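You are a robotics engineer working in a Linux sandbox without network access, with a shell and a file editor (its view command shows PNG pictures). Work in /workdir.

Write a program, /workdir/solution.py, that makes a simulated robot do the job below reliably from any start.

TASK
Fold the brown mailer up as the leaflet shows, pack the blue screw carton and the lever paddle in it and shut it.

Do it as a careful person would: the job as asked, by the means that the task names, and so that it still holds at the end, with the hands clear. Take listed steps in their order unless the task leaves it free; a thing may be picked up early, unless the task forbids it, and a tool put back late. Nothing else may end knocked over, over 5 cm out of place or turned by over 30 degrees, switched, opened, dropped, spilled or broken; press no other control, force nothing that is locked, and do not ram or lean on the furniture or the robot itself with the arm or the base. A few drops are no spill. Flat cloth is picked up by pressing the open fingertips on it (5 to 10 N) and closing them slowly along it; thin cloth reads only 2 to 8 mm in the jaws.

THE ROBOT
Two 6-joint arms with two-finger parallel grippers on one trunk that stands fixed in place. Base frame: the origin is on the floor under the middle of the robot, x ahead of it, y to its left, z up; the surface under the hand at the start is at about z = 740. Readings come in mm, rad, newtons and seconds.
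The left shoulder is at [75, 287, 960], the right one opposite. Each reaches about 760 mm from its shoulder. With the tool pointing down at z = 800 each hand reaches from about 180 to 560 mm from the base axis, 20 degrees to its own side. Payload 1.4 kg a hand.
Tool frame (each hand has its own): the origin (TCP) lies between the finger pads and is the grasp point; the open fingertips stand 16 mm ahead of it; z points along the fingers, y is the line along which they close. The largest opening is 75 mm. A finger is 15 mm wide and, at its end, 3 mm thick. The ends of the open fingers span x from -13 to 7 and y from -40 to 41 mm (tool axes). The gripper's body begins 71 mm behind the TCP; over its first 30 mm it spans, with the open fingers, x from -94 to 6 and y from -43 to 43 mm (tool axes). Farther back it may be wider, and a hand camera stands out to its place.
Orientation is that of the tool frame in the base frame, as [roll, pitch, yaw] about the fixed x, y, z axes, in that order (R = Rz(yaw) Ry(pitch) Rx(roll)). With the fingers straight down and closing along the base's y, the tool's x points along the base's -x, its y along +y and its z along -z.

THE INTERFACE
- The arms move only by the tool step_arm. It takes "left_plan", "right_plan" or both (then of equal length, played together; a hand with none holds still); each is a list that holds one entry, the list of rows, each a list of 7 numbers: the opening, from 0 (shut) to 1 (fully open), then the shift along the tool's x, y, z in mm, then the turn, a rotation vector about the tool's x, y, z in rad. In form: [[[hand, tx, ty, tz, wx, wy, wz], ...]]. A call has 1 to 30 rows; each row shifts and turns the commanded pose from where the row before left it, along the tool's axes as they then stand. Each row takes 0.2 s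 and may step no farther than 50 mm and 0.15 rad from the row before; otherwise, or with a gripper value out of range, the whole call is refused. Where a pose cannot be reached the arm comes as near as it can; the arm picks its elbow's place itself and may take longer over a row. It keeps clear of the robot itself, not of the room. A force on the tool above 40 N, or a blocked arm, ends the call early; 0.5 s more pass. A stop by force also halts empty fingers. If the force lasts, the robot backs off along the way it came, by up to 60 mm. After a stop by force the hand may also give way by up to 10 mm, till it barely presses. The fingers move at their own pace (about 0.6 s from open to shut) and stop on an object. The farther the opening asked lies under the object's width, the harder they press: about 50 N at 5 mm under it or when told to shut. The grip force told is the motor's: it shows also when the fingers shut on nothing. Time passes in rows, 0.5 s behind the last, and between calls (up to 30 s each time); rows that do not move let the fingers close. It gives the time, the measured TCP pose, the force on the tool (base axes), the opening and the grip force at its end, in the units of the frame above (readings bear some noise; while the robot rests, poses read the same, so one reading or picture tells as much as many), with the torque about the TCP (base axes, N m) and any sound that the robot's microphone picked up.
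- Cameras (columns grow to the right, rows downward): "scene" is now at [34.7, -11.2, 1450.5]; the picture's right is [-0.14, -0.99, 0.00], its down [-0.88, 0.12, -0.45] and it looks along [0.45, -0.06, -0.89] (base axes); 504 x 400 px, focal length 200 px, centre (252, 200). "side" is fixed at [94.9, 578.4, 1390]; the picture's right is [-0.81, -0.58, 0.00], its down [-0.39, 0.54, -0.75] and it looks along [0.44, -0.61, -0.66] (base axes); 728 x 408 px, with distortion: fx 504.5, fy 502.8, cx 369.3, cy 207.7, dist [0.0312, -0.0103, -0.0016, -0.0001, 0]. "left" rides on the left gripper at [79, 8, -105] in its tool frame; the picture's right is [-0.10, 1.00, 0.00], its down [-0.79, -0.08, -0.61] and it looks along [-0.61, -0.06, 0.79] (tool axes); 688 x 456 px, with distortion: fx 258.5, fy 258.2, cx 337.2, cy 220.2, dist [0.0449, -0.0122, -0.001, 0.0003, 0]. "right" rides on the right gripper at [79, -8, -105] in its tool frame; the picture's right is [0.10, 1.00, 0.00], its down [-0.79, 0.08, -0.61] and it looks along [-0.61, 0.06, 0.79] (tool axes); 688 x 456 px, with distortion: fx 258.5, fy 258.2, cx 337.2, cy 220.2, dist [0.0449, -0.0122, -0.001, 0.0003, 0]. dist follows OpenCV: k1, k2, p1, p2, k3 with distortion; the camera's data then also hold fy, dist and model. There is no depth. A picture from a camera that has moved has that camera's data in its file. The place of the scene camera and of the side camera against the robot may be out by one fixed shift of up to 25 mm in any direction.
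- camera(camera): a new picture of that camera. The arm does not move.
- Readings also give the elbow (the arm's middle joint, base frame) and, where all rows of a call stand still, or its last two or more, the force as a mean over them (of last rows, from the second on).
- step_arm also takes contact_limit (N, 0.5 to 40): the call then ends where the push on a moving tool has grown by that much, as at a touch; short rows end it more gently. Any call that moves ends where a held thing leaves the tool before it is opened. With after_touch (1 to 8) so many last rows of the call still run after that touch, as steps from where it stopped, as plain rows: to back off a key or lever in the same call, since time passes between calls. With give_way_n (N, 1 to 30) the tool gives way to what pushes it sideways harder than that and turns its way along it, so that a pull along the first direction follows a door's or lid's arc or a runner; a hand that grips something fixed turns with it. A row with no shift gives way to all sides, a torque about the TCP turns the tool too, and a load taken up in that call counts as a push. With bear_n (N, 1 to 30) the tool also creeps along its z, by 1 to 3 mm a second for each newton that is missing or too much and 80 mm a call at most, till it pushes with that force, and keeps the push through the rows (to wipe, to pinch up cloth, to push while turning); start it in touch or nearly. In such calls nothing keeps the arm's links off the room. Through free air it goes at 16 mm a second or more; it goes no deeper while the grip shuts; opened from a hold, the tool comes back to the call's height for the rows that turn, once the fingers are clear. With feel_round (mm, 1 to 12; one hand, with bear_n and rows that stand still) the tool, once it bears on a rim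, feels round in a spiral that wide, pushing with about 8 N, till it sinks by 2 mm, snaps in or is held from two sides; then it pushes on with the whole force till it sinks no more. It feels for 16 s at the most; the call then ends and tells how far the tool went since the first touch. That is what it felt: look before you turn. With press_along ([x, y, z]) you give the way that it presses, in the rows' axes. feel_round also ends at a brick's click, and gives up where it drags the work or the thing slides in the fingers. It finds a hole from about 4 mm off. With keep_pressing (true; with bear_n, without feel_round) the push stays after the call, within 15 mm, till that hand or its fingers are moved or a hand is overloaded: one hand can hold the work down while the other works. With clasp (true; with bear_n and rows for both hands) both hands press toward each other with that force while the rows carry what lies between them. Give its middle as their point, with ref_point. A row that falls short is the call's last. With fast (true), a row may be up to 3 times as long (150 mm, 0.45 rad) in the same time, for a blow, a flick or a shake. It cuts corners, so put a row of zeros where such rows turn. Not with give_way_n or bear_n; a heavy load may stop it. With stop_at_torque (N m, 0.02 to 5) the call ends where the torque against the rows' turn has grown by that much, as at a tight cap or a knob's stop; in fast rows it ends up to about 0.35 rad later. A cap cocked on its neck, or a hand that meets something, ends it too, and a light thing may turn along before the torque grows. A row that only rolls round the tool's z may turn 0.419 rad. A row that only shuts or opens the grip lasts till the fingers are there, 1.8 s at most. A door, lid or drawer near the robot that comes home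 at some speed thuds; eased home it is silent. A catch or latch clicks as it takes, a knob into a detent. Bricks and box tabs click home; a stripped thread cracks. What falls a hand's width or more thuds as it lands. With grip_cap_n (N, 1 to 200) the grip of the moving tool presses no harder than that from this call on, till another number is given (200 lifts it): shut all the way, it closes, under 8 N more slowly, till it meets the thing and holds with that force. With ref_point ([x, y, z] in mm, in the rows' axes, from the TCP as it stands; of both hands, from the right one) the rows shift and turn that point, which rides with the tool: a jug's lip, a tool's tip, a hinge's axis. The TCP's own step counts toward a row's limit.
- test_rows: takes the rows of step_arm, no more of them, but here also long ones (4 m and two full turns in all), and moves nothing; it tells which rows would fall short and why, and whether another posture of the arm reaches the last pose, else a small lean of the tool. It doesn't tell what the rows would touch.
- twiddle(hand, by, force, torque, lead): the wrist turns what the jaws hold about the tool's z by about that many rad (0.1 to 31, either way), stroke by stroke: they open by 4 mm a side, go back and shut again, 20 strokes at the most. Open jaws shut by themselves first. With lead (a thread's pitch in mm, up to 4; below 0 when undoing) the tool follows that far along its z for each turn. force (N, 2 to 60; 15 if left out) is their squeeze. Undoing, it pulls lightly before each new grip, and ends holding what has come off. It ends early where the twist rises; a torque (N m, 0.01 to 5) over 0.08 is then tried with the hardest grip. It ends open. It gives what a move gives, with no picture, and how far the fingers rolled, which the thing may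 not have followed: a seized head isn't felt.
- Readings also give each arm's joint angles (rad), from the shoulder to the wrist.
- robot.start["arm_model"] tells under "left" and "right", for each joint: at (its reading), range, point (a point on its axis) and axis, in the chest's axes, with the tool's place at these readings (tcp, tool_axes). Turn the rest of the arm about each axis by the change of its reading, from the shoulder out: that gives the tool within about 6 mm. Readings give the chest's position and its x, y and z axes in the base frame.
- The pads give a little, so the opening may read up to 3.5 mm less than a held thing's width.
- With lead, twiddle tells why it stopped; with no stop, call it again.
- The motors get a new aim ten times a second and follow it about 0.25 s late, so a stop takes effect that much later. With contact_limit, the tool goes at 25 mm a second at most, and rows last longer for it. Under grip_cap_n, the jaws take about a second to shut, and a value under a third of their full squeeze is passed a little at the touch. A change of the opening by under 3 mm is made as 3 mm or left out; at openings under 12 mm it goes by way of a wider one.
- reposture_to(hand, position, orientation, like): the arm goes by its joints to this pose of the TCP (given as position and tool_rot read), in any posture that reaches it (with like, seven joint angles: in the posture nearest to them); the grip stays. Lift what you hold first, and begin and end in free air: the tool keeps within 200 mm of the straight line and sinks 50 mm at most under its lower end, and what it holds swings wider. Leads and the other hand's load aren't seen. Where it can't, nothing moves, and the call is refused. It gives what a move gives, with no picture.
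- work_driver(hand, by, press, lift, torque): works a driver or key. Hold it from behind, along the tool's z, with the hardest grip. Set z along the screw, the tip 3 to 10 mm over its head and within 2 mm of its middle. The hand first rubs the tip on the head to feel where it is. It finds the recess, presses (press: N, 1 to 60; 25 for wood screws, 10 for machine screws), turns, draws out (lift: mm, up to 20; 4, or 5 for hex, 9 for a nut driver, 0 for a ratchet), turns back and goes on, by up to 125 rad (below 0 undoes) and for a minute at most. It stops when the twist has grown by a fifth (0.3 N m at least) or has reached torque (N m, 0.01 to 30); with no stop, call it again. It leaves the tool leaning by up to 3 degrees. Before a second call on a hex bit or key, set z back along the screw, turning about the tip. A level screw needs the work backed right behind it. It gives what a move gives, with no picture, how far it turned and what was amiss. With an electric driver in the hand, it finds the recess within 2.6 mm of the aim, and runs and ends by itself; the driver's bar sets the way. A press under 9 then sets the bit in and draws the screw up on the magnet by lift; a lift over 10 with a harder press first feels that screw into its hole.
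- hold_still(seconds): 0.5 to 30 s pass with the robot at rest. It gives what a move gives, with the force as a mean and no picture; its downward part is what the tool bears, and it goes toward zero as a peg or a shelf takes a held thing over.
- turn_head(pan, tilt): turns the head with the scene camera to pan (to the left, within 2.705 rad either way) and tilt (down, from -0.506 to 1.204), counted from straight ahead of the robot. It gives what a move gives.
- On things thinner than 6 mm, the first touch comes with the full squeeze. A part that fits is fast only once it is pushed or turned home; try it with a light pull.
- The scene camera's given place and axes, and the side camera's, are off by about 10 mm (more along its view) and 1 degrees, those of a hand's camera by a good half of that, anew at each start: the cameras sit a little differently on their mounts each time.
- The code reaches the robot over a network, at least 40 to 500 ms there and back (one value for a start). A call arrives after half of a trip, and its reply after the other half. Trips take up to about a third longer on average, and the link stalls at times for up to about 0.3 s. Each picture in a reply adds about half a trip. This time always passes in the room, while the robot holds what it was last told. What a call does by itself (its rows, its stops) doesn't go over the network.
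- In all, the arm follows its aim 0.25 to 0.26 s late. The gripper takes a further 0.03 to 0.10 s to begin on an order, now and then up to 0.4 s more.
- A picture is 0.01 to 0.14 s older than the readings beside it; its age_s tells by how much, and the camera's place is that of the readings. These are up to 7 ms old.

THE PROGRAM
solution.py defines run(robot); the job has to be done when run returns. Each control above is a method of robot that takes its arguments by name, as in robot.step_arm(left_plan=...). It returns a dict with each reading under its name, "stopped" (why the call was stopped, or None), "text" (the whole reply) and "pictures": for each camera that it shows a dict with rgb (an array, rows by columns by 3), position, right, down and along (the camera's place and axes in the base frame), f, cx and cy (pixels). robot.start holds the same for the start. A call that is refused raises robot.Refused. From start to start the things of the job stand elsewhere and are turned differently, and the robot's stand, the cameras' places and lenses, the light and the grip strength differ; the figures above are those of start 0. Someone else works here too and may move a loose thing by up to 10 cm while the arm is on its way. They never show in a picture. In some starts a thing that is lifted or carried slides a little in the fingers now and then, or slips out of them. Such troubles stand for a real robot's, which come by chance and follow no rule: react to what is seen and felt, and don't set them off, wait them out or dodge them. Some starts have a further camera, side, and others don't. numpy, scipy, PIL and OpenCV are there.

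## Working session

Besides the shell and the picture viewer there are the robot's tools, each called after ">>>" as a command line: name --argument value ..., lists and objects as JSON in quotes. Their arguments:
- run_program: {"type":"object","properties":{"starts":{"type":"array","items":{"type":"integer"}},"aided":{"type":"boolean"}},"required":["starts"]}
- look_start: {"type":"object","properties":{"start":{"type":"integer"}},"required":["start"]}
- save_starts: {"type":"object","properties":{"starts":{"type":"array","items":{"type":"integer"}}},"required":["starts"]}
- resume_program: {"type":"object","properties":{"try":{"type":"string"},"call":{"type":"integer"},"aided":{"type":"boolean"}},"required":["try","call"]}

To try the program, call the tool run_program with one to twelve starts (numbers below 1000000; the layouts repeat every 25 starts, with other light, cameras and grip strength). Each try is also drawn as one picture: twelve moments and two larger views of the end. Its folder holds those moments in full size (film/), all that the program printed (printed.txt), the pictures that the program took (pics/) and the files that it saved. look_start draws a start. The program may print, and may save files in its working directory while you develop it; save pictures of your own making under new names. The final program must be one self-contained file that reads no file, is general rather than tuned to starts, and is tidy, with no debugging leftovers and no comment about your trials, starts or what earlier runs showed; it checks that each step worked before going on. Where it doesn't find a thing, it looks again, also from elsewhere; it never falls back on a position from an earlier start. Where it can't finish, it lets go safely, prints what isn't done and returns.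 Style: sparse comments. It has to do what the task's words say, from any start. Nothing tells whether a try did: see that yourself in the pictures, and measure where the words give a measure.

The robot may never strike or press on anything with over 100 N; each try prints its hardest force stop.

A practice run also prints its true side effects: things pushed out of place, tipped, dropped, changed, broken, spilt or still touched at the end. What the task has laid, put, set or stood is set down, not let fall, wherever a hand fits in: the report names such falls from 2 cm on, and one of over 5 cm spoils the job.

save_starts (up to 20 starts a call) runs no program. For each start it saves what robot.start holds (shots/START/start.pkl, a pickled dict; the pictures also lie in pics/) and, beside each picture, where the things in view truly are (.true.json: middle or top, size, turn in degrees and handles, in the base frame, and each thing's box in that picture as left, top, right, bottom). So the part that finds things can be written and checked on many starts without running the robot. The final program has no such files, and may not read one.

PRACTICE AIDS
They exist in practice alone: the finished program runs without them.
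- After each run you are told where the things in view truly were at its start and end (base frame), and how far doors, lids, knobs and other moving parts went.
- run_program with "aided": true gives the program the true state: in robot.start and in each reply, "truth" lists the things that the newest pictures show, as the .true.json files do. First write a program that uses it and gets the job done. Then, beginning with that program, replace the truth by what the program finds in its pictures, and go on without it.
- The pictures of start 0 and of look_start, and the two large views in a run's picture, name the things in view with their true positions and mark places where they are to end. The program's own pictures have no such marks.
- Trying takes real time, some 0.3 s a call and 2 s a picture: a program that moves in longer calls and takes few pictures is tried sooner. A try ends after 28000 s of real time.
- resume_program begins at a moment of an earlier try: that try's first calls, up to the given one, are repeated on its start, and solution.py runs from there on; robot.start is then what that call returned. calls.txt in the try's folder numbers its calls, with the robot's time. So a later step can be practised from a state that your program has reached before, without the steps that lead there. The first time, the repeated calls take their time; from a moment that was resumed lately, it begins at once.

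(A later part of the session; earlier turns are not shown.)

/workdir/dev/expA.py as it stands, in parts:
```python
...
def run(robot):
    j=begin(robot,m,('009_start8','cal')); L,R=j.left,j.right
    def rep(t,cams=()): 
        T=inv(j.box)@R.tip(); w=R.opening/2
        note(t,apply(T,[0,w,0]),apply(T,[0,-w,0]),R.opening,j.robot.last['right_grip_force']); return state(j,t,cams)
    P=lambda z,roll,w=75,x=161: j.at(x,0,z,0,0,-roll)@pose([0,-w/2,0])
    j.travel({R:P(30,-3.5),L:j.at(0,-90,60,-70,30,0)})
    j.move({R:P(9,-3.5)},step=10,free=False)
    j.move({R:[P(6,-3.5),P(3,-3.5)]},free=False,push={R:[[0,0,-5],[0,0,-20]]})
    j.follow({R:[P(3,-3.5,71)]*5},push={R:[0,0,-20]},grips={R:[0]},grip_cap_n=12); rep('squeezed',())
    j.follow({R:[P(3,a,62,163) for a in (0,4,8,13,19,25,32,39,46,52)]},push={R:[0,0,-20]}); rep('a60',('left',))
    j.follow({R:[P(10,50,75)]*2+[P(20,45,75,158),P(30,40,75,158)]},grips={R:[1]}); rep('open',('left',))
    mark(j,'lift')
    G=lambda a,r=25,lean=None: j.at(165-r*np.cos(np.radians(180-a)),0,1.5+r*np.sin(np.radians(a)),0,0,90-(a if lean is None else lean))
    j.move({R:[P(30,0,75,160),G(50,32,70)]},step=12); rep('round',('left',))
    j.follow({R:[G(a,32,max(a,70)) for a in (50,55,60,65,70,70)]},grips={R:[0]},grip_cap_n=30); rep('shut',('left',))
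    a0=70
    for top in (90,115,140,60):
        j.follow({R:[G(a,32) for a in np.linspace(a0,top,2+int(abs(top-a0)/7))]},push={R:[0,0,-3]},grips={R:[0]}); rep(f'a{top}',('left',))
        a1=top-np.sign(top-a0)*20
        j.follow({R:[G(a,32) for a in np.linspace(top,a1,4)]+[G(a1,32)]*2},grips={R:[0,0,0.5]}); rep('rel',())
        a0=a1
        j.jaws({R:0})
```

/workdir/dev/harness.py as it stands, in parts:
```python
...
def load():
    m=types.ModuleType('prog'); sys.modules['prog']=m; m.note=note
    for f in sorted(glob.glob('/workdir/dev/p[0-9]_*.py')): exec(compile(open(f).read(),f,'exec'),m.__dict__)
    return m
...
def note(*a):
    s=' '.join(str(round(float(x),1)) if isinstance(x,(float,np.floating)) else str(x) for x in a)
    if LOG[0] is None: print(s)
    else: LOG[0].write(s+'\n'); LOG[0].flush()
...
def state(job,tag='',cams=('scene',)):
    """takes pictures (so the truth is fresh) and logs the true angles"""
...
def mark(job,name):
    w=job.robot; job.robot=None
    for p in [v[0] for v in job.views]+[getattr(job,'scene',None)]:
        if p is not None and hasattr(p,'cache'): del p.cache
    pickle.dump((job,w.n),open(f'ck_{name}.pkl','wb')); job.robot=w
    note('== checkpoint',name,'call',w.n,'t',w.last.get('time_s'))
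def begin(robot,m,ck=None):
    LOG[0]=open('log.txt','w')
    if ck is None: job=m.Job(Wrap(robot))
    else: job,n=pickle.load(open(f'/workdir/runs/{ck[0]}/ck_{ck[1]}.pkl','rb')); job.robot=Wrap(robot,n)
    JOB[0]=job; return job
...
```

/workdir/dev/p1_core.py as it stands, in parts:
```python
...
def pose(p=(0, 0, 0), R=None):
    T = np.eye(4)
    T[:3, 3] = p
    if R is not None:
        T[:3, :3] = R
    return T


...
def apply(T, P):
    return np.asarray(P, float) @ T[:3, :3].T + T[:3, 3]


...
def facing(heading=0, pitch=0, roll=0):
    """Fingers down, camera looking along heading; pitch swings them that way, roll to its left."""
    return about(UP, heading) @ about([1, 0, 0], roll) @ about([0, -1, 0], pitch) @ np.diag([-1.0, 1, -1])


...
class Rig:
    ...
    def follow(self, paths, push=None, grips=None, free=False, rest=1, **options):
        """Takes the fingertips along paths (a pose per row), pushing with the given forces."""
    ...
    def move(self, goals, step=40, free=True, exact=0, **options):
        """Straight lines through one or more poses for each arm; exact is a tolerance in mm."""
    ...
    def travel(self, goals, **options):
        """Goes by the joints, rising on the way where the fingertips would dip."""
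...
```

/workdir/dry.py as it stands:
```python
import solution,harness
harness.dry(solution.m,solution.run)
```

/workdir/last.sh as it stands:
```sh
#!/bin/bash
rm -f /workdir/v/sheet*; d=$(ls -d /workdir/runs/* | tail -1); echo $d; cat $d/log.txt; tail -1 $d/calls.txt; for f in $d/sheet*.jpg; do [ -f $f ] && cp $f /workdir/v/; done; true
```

```bash
cd /workdir
cat > solution.py <<'EOF'
import sys; sys.path.insert(0,'/workdir/dev')
from harness import *
m=load(); globals().update({k:v for k,v in m.__dict__.items() if k[0]!='_'})
@guard
def run(robot):
    j=begin(robot,m,('009_start8','cal')); L,R=j.left,j.right
    def rep(t,cams=()): 
        T=state(j,t,cams); note('    ',apply(inv(H),R.tip()[:3,3]),R.opening,j.robot.last['right_grip_force'],T.get('brown mailer right front ear',{}).get('now'))
    H=j.box@pose([90,-80,0])
    def P(u,z,lean=0,w=0): a=np.radians(lean); return H@pose([u+w/2*np.cos(a),0,z+w/2*np.sin(a)],facing(90,0,-lean))
    def W(T,f,d): F=np.array([0,0,-f]); return np.r_[F,np.cross(T[:3,1]*d,F)]
    hold=lambda z:j.at(-170,0,z,0,0,0)
    j.travel({R:P(-5,30,-3,66),L:hold(30)},grips={R:[66/75]})
    j.move({R:P(-5,9,-3,66),L:hold(9)},step=10,free=False)
    path=[P(-5,z,-3,66) for z in (6,3,3)]+[P(-5,3,-3,w) for w in (64,62,60,58,57)]
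    j.follow({R:path,L:[hold(z) for z in (6,3,3)]},push={R:[W(T,f,22) for T,f in zip(path,(4,14)+(24,)*6)],L:[[0,0,-f] for f in (4,12,20)]},grips={R:[66/75]*3+[0]},grip_cap_n=10); rep('squeezed')
    path=[P(-3,3,a,54) for a in (0,4,8,13,19,25,32,39,46,52)]
    j.follow({R:path},push={R:[W(T,20,27) for T in path]}); rep('a52',('right',))
    j.follow({R:[P(-4,6,48,60),P(-5,9,42,66)]+[P(-6,12,a,66) for a in (35,28,21,14,7,0)]},grips={R:[66/75]},grip_cap_n=200); rep('open')
    path=[P(-6,z,0,66) for z in (8,5,3)]+[P(-5,3,0,w) for w in (58,50,42,34,26,18,10,4)]
    j.follow({R:path},push={R:[W(T,f,w/2) for T,f,w in zip(path,(0,4,12)+(15,)*8,(66,66,66,58,50,42,34,26,18,10,4))]},grips={R:[66/75]*3+[w/75 for w in (58,50,42,34,26,18,10,0)]}); rep('raised',('right',))
    j.follow({R:[P(-10,10,0,w) for w in (30,50)]+[P(-10,z,0,50) for z in (35,60)]},grips={R:[50/75]}); rep('open')
    mark(j,'raised')
    def S(a,r=40,off=4): a=np.radians(a); return P(r*np.cos(a)+off*np.sin(a),1.5+r*np.sin(a)-off*np.cos(a)*(1 if off>0 else 1))
    j.move({R:[P(55,60),P(55,25)]},step=15,grips={R:[0]})
    j.follow({R:[P(u,z) for u,z in ((45,27),(35,30),(25,34),(15,38))]+[S(a) for a in (90,100,110,120,130,140,150,160,170,175,178)]},push={R:[[0,0,0]]*12+[[0,0,-4],[0,0,-8],[0,0,-12]]}); rep('flat',('right',))
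    j.follow({R:[S(a) for a in (165,150,135,120,105,90,75)]+[P(25,50),P(25,65)]}); rep('rel',('right',))
    mark(j,'flat')
    j.move({R:[P(-25,65),P(-25,40)]},step=15)
    for low in (70,3):
        j.follow({R:[S(a,40,-4) for a in np.linspace(110,low,int((110-low)/11)+1)]}); rep(f'back{low}')
        j.follow({R:[S(a,40,-4) for a in np.linspace(low,115,int((110-low)/15)+2)]}); rep('rel')
    j.move({R:[P(-25,65),P(55,65),P(55,30)]},step=15)
    for top in (92,110):
        j.follow({R:[S(a) for a in np.linspace(50,top,6)]}); rep(f'to{top}')
        j.follow({R:[S(a) for a in np.linspace(top,45,5)]}); rep('rel')
EOF
python dry.py | grep -v '^ '
```

```text
== checkpoint raised call 41 t None
== checkpoint flat call 41 t None
== checkpoint end call 41 t None
real s 0.6 {}
```

>>> resume_program --try "runs/009_start8" --call 41 --aided true

```text
start 8: the program ran to its end; ended at 93 s after 7 calls; force stops 1, the hardest at 40 N; side effects: spares front is still touched; spares right front ear is still touched; spares left inner is still touched; picture: runs/025_start8/film.png
truly, at the start (base frame, mm): brown mailer middle [426.0, -13.0, 741.0], turned -79.0 degrees; blue screw carton middle [332.0, 430.0, 750.0], turned -137.0 degrees; brown mailer inside top [430.0, -12.0, 743.0], turned -79.0 degrees; lever paddle middle [528.0, -310.0, 748.0], turned -148.0 degrees; brown mailer left inner wall middle [388.0, 180.0, 741.0], turned to 0.0 degrees (shut 90.0, open 0.0); brown mailer right front ear middle [361.0, -143.0, 741.0], turned to -0.0 degrees (shut 90.0, open 0.0); brown mailer left wall top middle [395.0, 146.0, 741.0], turned to 0.0 degrees (shut 90.0, open 0.0); brown mailer left outer wall middle [402.0, 111.0, 741.0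], turned to -0.0 degrees (shut 90.0, open 0.0); brown mailer front wall middle [339.0, -30.0, 741.0], turned to 0.0 degrees (shut 90.0, open 0.0); brown mailer left front ear middle [318.0, 83.0, 741.0], turned to -0.0 degrees (shut 90.0, open 0.0); brown mailer right outer wall middle [450.0, -137.0, 741.0], turned to -0.0 degrees (shut 90.0, open 0.0); brown mailer right wall top middle [456.0, -172.0, 741.0], turned to 0.0 degrees (shut 90.0, open 0.0); brown mailer left back ear middle [490.0, 116.0, 741.0], turned to 0.0 degrees (shut 90.0, open 0.0); brown mailer right inner wall middle [463.0, -207.0, 741.0], turned to 0.0 degrees (shut 90.0, open 0.0); brown mailer right back ear middle [534.0, -109.0, 741.0], turned to 0.0 degrees (shut 90.0, open 0.0); brown mailer back wall middle [513.0, 4.0, 741.0], turned to -0.0 degrees (shut 90.0, open 0.0)
truly, at the end (base frame, mm): brown mailer middle [426.0, -13.0, 742.0], turned -79.0 degrees; blue screw carton middle [332.0, 430.0, 750.0], turned -137.0 degrees; brown mailer inside top [430.0, -12.0, 743.0], turned -79.0 degrees; lever paddle middle [528.0, -310.0, 748.0], turned -148.0 degrees; brown mailer right front ear middle [357.0, -118.0, 767.0], turned to 88.8 degrees (shut 90.0, open 0.0); brown mailer left wall top middle [395.0, 146.0, 741.0], turned to 0.0 degrees (shut 90.0, open 0.0); brown mailer left inner wall middle [388.0, 181.0, 741.0], turned to -0.0 degrees (shut 90.0, open 0.0); brown mailer left outer wall middle [402.0, 111.0, 741.0], turned to -0.0 degrees (shut 90.0, open 0.0); brown mailer right outer wall middle [450.0, -137.0, 742.0], turned to 0.0 degrees (shut 90.0, open 0.0); brown mailer front wall middle [339.0, -30.0, 742.0], turned to 0.1 degrees (shut 90.0, open 0.0);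 brown mailer left back ear middle [490.0, 117.0, 742.0], turned to 0.0 degrees (shut 90.0, open 0.0); brown mailer left front ear middle [318.0, 83.0, 742.0], turned to 0.0 degrees (shut 90.0, open 0.0); brown mailer right wall top middle [456.0, -172.0, 742.0], turned to -0.0 degrees (shut 90.0, open 0.0); brown mailer right inner wall middle [463.0, -207.0, 742.0], turned to -0.0 degrees (shut 90.0, open 0.0); brown mailer right back ear middle [534.0, -109.0, 742.0], turned to 0.0 degrees (shut 90.0, open 0.0); brown mailer left lid wing middle [579.0, 125.0, 742.0], turned to 0.0 degrees (shut 90.0, open 0.0)
truly, parts that move: brown mailer left inner wall turns from 90 (shut) to 0 (open) degrees: 0 at the start, 0 to 0 on the way, -0 at the end; brown mailer right front ear turns from 90 (shut) to 0 (open) degrees: -0 at the start, -0 to 88.8 on the way, 88.8 at the end; brown mailer left wall top turns from 90 (shut) to 0 (open) degrees: 0 at the start, 0 to 0 on the way, 0 at the end; brown mailer left outer wall turns from 90 (shut) to 0 (open) degrees: -0 at the start, -0 to -0 on the way, -0 at the end; brown mailer front wall turns from 90 (shut) to 0 (open) degrees: 0 at the start, 0 to 0.1 on the way, 0.1 at the end; brown mailer left front ear turns from 90 (shut) to 0 (open) degrees: -0 at the start, -0 to -0 on the way, 0 at the end; brown mailer right outer wall turns from 90 (shut) to 0 (open) degrees: -0 at the start, -0 to -0 on the way, 0 at the end; brown mailer right wall top turns from 90 (shut) to 0 (open) degrees: 0 at the start, 0 to 0 on the way, -0 at the end
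```

```bash
cd /workdir; ./last.sh
```

```text
/workdir/runs/025_start8
#44 squeezed | box [426.0, -13.0, 742.0] -79.0 0 | 
     [25.5 -2.  -2.2] 52.7 14.5 0.0
#46 a52 | box [426.0, -13.0, 742.0] -79.0 0 | Rfe=54
     [13.9 -0.7 21.1] 48.6 8.8 54.5
#47 open | box [426.0, -13.0, 741.0] -79.0 0 | Rfe=24
     [28.7 -1.3 10.5] 65.6 0.1 24.3
  [ 48 stops so far : 1, the hardest at 40 N ]
  [ 48 stopped in row 11 (right hand) : the force on the tool passed its limit at 40 N (the readings are from after the stop); the commanded pose is now the measured one ]
  [ 48 STOPPED stopped in row 11 (right hand): the force on the tool passed its limit at 40 N (the readings are from after the stop); the commanded pose is now the measured one ]
         ~^^^^^^^
  File "solution.py", line 21, in run
    j.follow({R:path},push={R:[W(T,f,w/2) for T,f,w in zip(path,(0,4,12)+(15,)*8,(66,66,66,58,50,42,34,26,18,10,4))]},grips={R:[66/75]*3+[w/75 for w in (58,50,42,34,26,18,10,0)]}); rep('raised',('right',))
    ~~~~~~~~^^^^^^^^^^^^^^^^^^^^^^^^^^^^^^^^^^^^^^^^^^^^^^^^^^^^^^^^^^^^^^^^^^^^^^^^^^^^^^^^^^^^^^^^^^^^^^^^^^^^^^^^^^^^^^^^^^^^^^^^^^^^^^^^^^^^^^^^^^^^^^^^^^^^^^^^^^^^^^^^^^^^^^^
  File "/workdir/dev/p1_core.py", line 270, in follow
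    self.send(aims, grips, **options)
    ~~~~~~~~~^^^^^^^^^^^^^^^^^^^^^^^^
  File "/workdir/dev/p1_core.py", line 252, in send
    raise Failed(f"a move was cut short: {trouble} {reply.get(trouble, '')}")
prog.Failed: a move was cut short: stopped in row 11 (right hand): the force on the tool passed its limit at 40 N (the readings are from after the stop); the commanded pose is now the measured one 

== checkpoint end call 48 t 92.4
real s 37.4 {'step_arm': array([ 6., 36., 17.]), 'camera': array([1., 1., 0.])}
48 92.4 s step_arm
```

```bash
cd /workdir; ls; wc -l dev/*.py solution.py
```

```text
dev
dry.py
geo.py
last.sh
pics
runs
shots
solution.py
start0
summ.py
v
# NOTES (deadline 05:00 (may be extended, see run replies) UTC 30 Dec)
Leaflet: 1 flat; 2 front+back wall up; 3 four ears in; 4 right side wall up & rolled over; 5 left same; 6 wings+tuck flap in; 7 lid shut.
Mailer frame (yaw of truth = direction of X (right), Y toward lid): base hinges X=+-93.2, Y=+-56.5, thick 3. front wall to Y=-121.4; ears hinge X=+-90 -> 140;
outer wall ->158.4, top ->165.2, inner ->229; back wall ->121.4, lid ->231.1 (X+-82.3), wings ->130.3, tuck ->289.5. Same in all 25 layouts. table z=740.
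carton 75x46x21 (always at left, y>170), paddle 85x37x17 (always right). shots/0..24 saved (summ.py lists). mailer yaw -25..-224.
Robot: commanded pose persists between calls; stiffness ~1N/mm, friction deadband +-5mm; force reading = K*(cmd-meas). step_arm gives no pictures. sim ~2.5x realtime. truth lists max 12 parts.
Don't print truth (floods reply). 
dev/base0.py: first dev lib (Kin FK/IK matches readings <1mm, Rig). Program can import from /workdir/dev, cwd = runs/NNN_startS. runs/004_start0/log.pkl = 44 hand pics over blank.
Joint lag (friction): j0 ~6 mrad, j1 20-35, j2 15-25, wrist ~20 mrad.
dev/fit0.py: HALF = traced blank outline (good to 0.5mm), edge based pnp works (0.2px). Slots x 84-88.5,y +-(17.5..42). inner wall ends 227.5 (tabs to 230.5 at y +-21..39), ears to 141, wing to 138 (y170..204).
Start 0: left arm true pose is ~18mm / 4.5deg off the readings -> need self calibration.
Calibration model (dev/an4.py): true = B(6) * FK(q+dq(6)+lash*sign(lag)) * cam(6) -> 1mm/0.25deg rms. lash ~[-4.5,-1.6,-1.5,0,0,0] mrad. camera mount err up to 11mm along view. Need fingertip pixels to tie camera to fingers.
Each run_program start costs ~1.5k tokens of output. Machine may restart: keep work in files.
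'X hand out of reach' in reply ends the call early for both hands -> cmd tracking lost (resync with reposture_to). Lag start1: j0 +-6, j1 +20/-28, j2 +12/-19, j3 +-20, j4 +-20, j5 +-13 mrad (noise 3-4).
kp probably [80,80,80,10,10,10] (very soft wrist: ~0.17 N/mm radial with tool down). No matplotlib.
Finger (tool frame): camera-side edge straight x=+7 from z=16 to -55; tip x -4..7; other edge 45deg to (-48,-27) then to (-92,-42). thickness 3 at tip, ~10 at 25mm back, ~26 at z=-45. roll axis at x=-44, wrist cylinder r~25 z -85..-200; camera cube 20mm at (79,8,-105) on a rod.
   14 dev/an1.py
    9 dev/an2.py
   16 dev/an3.py
   28 dev/an4.py
   21 dev/an5.py
   11 dev/an6.py
   23 dev/an7.py
    9 dev/an8.py
   27 dev/an9.py
   76 dev/base0.py
   16 dev/cam0.py
   22 dev/coll.py
   14 dev/coll0.py
   41 dev/coll1.py
   14 dev/coll2.py
   27 dev/expA.py
   55 dev/fit0.py
   91 dev/harness.py
  369 dev/p1_core.py
  166 dev/p2_see.py
   72 dev/p3_job.py
   14 dev/reach.py
   17 dev/reach2.py
   16 dev/t1.py
   36 solution.py
 1204 total
```

```bash
cd /workdir; cat dev/p1_core.py
```

```text
"""Folds the roll-end mailer, packs the screw carton and the lever paddle, and shuts the lid."""
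import cv2
import numpy as np
from scipy.optimize import least_squares
from scipy.spatial.transform import Rotation

TABLE = 740.0
CARD = 3.0
JOINTS = [0, 1, 3, 4, 5, 6]
STIFFNESS = np.array([80, 80, 80, 10, 10, 10.0])
TIP = np.array([1.5, 0, 16.0])
UP = np.array([0, 0, 1.0])


class Failed(Exception):
    pass


# ---------------------------------------------------------------- geometry

def turn(v):
    return Rotation.from_rotvec(v).as_matrix()


def turn_of(R):
    return Rotation.from_matrix(R).as_rotvec()


def about(axis, degrees):
    return turn(np.radians(degrees) * np.asarray(axis, float))


def pose(p=(0, 0, 0), R=None):
    T = np.eye(4)
    T[:3, 3] = p
    if R is not None:
        T[:3, :3] = R
    return T


def inv(T):
    return pose(-T[:3, :3].T @ T[:3, 3], T[:3, :3].T)


def apply(T, P):
    return np.asarray(P, float) @ T[:3, :3].T + T[:3, 3]


def nudge(x):
    return pose(x[:3], turn(np.asarray(x[3:6]) / 1000))


def flat(x, y, yaw):
    return pose([x, y, TABLE], about(UP, yaw))


def yaw_of(T):
    return np.degrees(np.arctan2(T[1, 0], T[0, 0]))


def wrap(degrees):
    return (degrees + 180) % 360 - 180


def facing(heading=0, pitch=0, roll=0):
    """Fingers down, camera looking along heading; pitch swings them that way, roll to its left."""
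    return about(UP, heading) @ about([1, 0, 0], roll) @ about([0, -1, 0], pitch) @ np.diag([-1.0, 1, -1])


def raised(T, dz):
    return pose(T[:3, 3] + dz * UP, T[:3, :3])


def between(A, B, t):
    R = A[:3, :3] @ turn(turn_of(A[:3, :3].T @ B[:3, :3]) * t)
    return pose(A[:3, 3] + (B[:3, 3] - A[:3, 3]) * t, R)


def gap(A, B):
    return np.linalg.norm(A[:3, 3] - B[:3, 3]), np.linalg.norm(turn_of(A[:3, :3].T @ B[:3, :3]))


def unit(v):
    v = np.asarray(v, float)
    return v / (np.linalg.norm(v, axis=-1, keepdims=True) + 1e-9)


# ---------------------------------------------------------------- arms

class Arm:
    """One arm: its kinematics, its calibration and its joint friction."""

    SPREAD = np.array([10, 10, 8, 15, 15, 15, 20, 30, 30, 45, 35, 25, 5, 5, 8, 12, 12, 12, 2, 1.5, 1.5])
    PRIOR = np.r_[np.zeros(18), 4, 1.5, 1.5]

    def __init__(self, name, start):
        self.name, self.side = name, 1 if name == "left" else -1
        model = start["arm_model"][name]
        chest = pose(start["chest position"], np.array(start["chest axes"]).T)
        self.zero = np.array(model["at"])[JOINTS]
        self.range = np.array(model["range"])[JOINTS]
        self.points = apply(chest, np.array(model["point"])[JOINTS])
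        self.axes = unit(np.array(model["axis"])[JOINTS] @ chest[:3, :3].T)
        self.home = chest @ pose(model["tcp"], Rotation.from_matrix(np.array(model["tool_axes"]).T).as_matrix())
        self.mount = inv(self.home) @ Picture(start["pictures"][name]).place
        self.cal = self.PRIOR.copy()
        self.q, self.aim = self.zero.copy(), self.zero.copy()
        self.sent = self.home.copy()
        self.drag = {1: np.array([6, 21, 12, 19, 19, 15.0]) / 1000, -1: np.array([-6, -26, -19, -19, -19, -15.0]) / 1000}
        self.grip = 1.0
        self.opening = 75.0
        self.goal = self.tip()

    def chain(self, q):
        T, axes, points = np.eye(4), [], []
        for R, p, a in zip(turn(self.axes * (q - self.zero)[:, None]), self.points, self.axes):
            axes.append(T[:3, :3] @ a)
            points.append(T[:3, :3] @ p + T[:3, 3])
            T = T @ pose(p - R @ p, R)
        return T @ self.home, np.array(axes), np.array(points)

    def jacobian(self, q, point=(0, 0, 0)):
        T, axes, points = self.chain(q)
        T = T @ pose(point)
        return T, np.vstack([np.cross(axes, T[:3, 3] - points).T, axes.T])

    def footing(self, cal):
        centre = pose([400, 0, 800])
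        return centre @ nudge(cal[:6]) @ inv(centre)

    def lag(self):
        return self.aim - self.q

    def links(self, q=None, lag=None, cal=None):
        """Joint angles of the links: the readings, less the gears' play, plus the offsets."""
        q, lag = self.q if q is None else q, self.lag() if lag is None else lag
        cal = self.cal if cal is None else cal
        return q + (cal[6:12] - np.r_[cal[18:21], 0, 0, 0] * np.tanh(lag / 0.005)) / 1000

    def tool(self, q=None, lag=None, cal=None):
        cal = self.cal if cal is None else cal
        return self.footing(cal) @ self.chain(self.links(q, lag, cal))[0]

    def tip(self):
        return self.tool() @ pose(TIP)

    def camera(self, q=None, lag=None, cal=None):
        cal = self.cal if cal is None else cal
        return self.tool(q, lag, cal) @ self.mount @ nudge(cal[12:18])

    def solve(self, T, q):
        """Link angles that put the fingertips at T, and how far they miss."""
        T = inv(self.footing(self.cal)) @ T
        limits = self.range + self.cal[6:12, None] / 1000 + [0.05, -0.05]
        weight = np.array([1, 1, 1, 200, 200, 200.0])
        for _ in range(50):
            F, J = self.jacobian(q, TIP)
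            error = np.r_[T[:3, 3] - F[:3, 3], turn_of(T[:3, :3] @ F[:3, :3].T)] * weight
            if np.linalg.norm(error) < 0.05:
                break
            J = J * weight[:, None]
            step = np.linalg.solve(J.T @ J + 25 * np.eye(6), J.T @ error)
            q = np.clip(q + step * min(1, 0.4 / np.abs(step).max()), limits[:, 0], limits[:, 1])
        return q, np.linalg.norm(error)

    def reaches(self, T):
        return self.solve(T, self.links())[1] < 1

    def bearing(self, spot):
        d = np.asarray(spot)[:2] - self.points[0, :2]
        return np.degrees(np.arctan2(d[1], d[0]))

    def leaning(self, spot, heading, lean=0, sway=0):
        """A pose with the fingers leant away from the shoulder, and further if the reach needs it."""
        out = about(UP, self.bearing(spot))
        for extra in range(0, 70, 3):
            T = pose(spot, out @ about([1, 0, 0], sway) @ about([0, -1, 0], lean + extra) @ out.T @ facing(heading))
            if self.reaches(T):
                return T
        raise Failed(f"the {self.name} hand cannot reach {np.round(spot)}")

    def load(self, q):
        T, J = self.jacobian(q, [-44, 0, -130])
        return np.array([1, 0.35 + 0.65 * abs(J[2, 1]) / 380, 1, 1, 1, 1])

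    def aims(self, path, pushes):
        """Motor aims along a path of fingertip poses, leading each joint by its friction."""
        q = self.links()
        extreme, way, out = q.copy(), np.zeros(6), []
        slack = np.array([1.2, 1.5, 1.5, 3, 4, 6]) / 1000
        play = np.r_[self.cal[18:21], 0, 0, 0] / 1000
        for T, push in zip(path, pushes):
            q, miss = self.solve(T, q)
            if miss > 12:
                raise Failed(f"the {self.name} hand cannot reach {np.round(T[:3, 3])}")
            moved = q - extreme
            way = np.where(np.abs(moved) > slack, np.sign(moved), way)
            extreme = np.where(moved * way > 0, q, extreme)
            ahead, behind = self.drag[1] * self.load(q) + play, self.drag[-1] * self.load(q) - play
            lead = np.where(way > 0, ahead, np.where(way < 0, behind, np.clip(self.lag(), 0.6 * behind, 0.6 * ahead)))
            if push is not None:
                lead = lead + self.jacobian(q, TIP)[1][:len(push)].T @ push / 1000 / STIFFNESS
            out.append(np.clip(q - self.cal[6:12] / 1000 + lead, self.range[:, 0] + 0.004, self.range[:, 1] - 0.004))
        self.way = way
        return out

    def learn(self, before):
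        """Updates the friction from a move through free air."""
        lag = self.lag() / self.load(self.q)
        for j in range(6):
            way = int(self.way[j])
            if way and (self.q[j] - before[j]) * way > 0.004 and 0.3 < lag[j] / self.drag[way][j] < 2.2:
                self.drag[way][j] += 0.3 * (lag[j] - self.drag[way][j])


class Rig:
    """Both arms and the cameras."""

    def __init__(self, robot):
        self.robot = robot
        self.left, self.right = Arm("left", robot.start), Arm("right", robot.start)
        self.arms = (self.left, self.right)
        self.sounds = []

    def take(self, reply):
        for arm in self.arms:
            arm.q = np.array(reply[arm.name + "_joint angles"])[JOINTS]
            arm.opening = reply[arm.name + "_opening"]
        self.sounds += [line for line in reply["text"].splitlines() if "sound" in line or "heard" in line]
        return reply

    def send(self, aims, grips=None, **options):
        """Plays motor aims, one per row, for one or both arms."""
        grips = grips or {}
        rows, last = {arm: [] for arm in aims}, {arm: arm.sent for arm in aims}
        for i in range(max(map(len, aims.values()))):
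            new = {arm: arm.chain(q[min(i, len(q) - 1)])[0] for arm, q in aims.items()}
            parts = 1 + max(int(max(d / 49, a / 0.147)) for d, a in (gap(last[arm], new[arm]) for arm in aims))
            for arm in aims:
                if arm in grips:
                    arm.grip = grips[arm][min(i, len(grips[arm]) - 1)]
                steps = [between(last[arm], new[arm], k / parts) for k in range(parts + 1)]
                for A, B in zip(steps, steps[1:]):
                    D = inv(A) @ B
                    rows[arm].append([float(v) for v in np.r_[arm.grip, D[:3, 3], turn_of(D[:3, :3])]])
            last = new
        for k in range(0, len(next(iter(rows.values()))), 30):
            reply = self.take(self.robot.step_arm(**{arm.name + "_plan": [r[k:k + 30]] for arm, r in rows.items()}, **options))
            trouble = reply["stopped"] or next((key for key in reply if "reach" in key or "short" in key), None)
            if trouble:
                self.resync(aims)
                raise Failed(f"a move was cut short: {trouble} {reply.get(trouble, '')}")
        for arm, q in aims.items():
            arm.sent, arm.aim = last[arm], q[-1]

    def resync(self, arms):
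        for arm in arms:
            arm.aim, arm.sent = arm.q.copy(), arm.chain(arm.q)[0]
            arm.goal = arm.tip()

    def follow(self, paths, push=None, grips=None, free=False, rest=1, **options):
        """Takes the fingertips along paths (a pose per row), pushing with the given forces."""
        aims, before = {}, {}
        for arm, path in paths.items():
            force = (push or {}).get(arm)
            forces = [None] * len(path) if force is None else np.broadcast_to(force, (len(path), np.shape(force)[-1]))
            aims[arm] = arm.aims(path, forces)
            aims[arm] += aims[arm][-1:] * rest
            before[arm], arm.goal = arm.q, path[-1]
        self.send(aims, grips, **options)
        if free:
            for arm in paths:
                arm.learn(before[arm])

    def line(self, start, poses, step):
        path = []
        for B in poses:
            distance, angle = gap(start, B)
            count = max(1, int(np.ceil(max(distance / step, angle / min(0.13, step / 100)))))
            path += [between(start, B, (i + 1) / count) for i in range(count)]
            start = B
        return path

    def move(self, goals, step=40, free=True, exact=0, **options):
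        """Straight lines through one or more poses for each arm; exact is a tolerance in mm."""
        paths = {arm: self.line(arm.goal, T if isinstance(T, list) else [T], step) for arm, T in goals.items()}
        self.follow(paths, free=free, **options)
        for _ in range(3 if exact else 0):
            off = {arm: [arm.goal] for arm in goals if gap(arm.tip(), arm.goal)[0] > exact}
            if not off:
                break
            self.trim(off)

    def travel(self, goals, **options):
        """Goes by the joints, rising on the way where the fingertips would dip."""
        paths = {}
        for arm, poses in goals.items():
            paths[arm], start = [], arm.goal
            a = arm.solve(start, arm.links())[0]
            for end in poses if isinstance(poses, list) else [poses]:
                b = arm.solve(end, a)[0]
                distance, angle = gap(start, end)
                count = 1 + int(max(distance / 40, angle / 0.125))
                for t in np.arange(1, count) / count:
                    T = arm.footing(arm.cal) @ arm.chain(a + (b - a) * t)[0] @ pose(TIP)
                    lifted = raised(T, max(0, min(start[2, 3], end[2, 3]) - T[2, 3]))
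                    paths[arm].append(lifted if arm.solve(lifted, a + (b - a) * t)[1] < 5 else T)
                paths[arm].append(end)
                a, start = b, end
        self.follow(paths, free=True, **options)

    def trim(self, arms):
        aims = {}
        for arm in arms:
            miss = arm.solve(arm.goal, arm.links())[0] - arm.links()
            fresh = arm.aims([arm.goal], [None])[0]
            onward = (miss * arm.lag() > 0) & (np.abs(arm.lag()) > 0.5 * np.abs(fresh - arm.q - miss))
            aims[arm] = [np.where(onward, arm.aim + miss, fresh)] * 2
        self.send(aims)

    def jaws(self, grips, **options):
        self.send({arm: [arm.aim] * 2 for arm in grips}, {arm: [g] for arm, g in grips.items()}, **options)

    def look(self, arm=None):
        name = arm.name if arm else "scene"
        picture = Picture(self.robot.camera(camera=name)["pictures"][name])
        if arm:
            T, J = arm.jacobian(arm.q)
            now = picture.place @ inv(arm.mount)
            arm.q = arm.q + np.linalg.solve(J, np.r_[now[:3, 3] - T[:3, 3], turn_of(now[:3, :3] @ T[:3, :3].T)])
            picture.arm, picture.q, picture.lag, picture.place = arm, arm.q.copy(), arm.lag(), arm.camera()
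        return picture


# ---------------------------------------------------------------- pictures

class Picture:
    def __init__(self, data):
        self.rgb = np.asarray(data["rgb"])
        self.focal = np.array([data["f"], data.get("fy", data["f"])])
        self.centre = np.array([data["cx"], data["cy"]])
        self.dist = np.array(data.get("dist", [0] * 5), float)
        axes = Rotation.from_matrix(np.array([data["right"], data["down"], data["along"]]).T).as_matrix()
        self.place = pose(data["position"], axes)
        self.arm = None

    def project(self, P, place=None):
        T = self.place if place is None else place
        c = (np.asarray(P, float) - T[:3, 3]) @ T[:3, :3]
        x, y = (c[..., i] / np.maximum(c[..., 2], 1e-2) for i in (0, 1))
        k1, k2, p1, p2, _ = self.dist
        r = np.minimum(x * x + y * y, 3.2)
        k = 1 + k1 * r + k2 * r * r
        xy = np.stack([x * k + 2 * p1 * x * y + p2 * (r + 2 * x * x), y * k + p1 * (r + 2 * y * y) + 2 * p2 * x * y], -1)
        return self.centre + self.focal * xy

    def sample(self, image, uv, outside=np.nan):
        uv = np.clip(uv, -1e4, 1e4).astype(np.float32)
        return cv2.remap(image, uv[..., 0], uv[..., 1], cv2.INTER_LINEAR, borderValue=(outside,) * 3)

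    def channels(self):
        """Brightness, red over blue, and that ratio relative to the card's own."""
        if not hasattr(self, "cache"):
            rgb = cv2.GaussianBlur(self.rgb.astype(np.float32), (0, 0), 0.7)
            light, red = rgb.mean(2) + 8, rgb[..., 0] - rgb[..., 2]
            warmth = red / light
            warm = warmth[(warmth > 0.3) & (light > 45)]
            self.cache = light, red, warmth - (np.median(warm) if warm.size > 300 else 0.55)
        return self.cache
```

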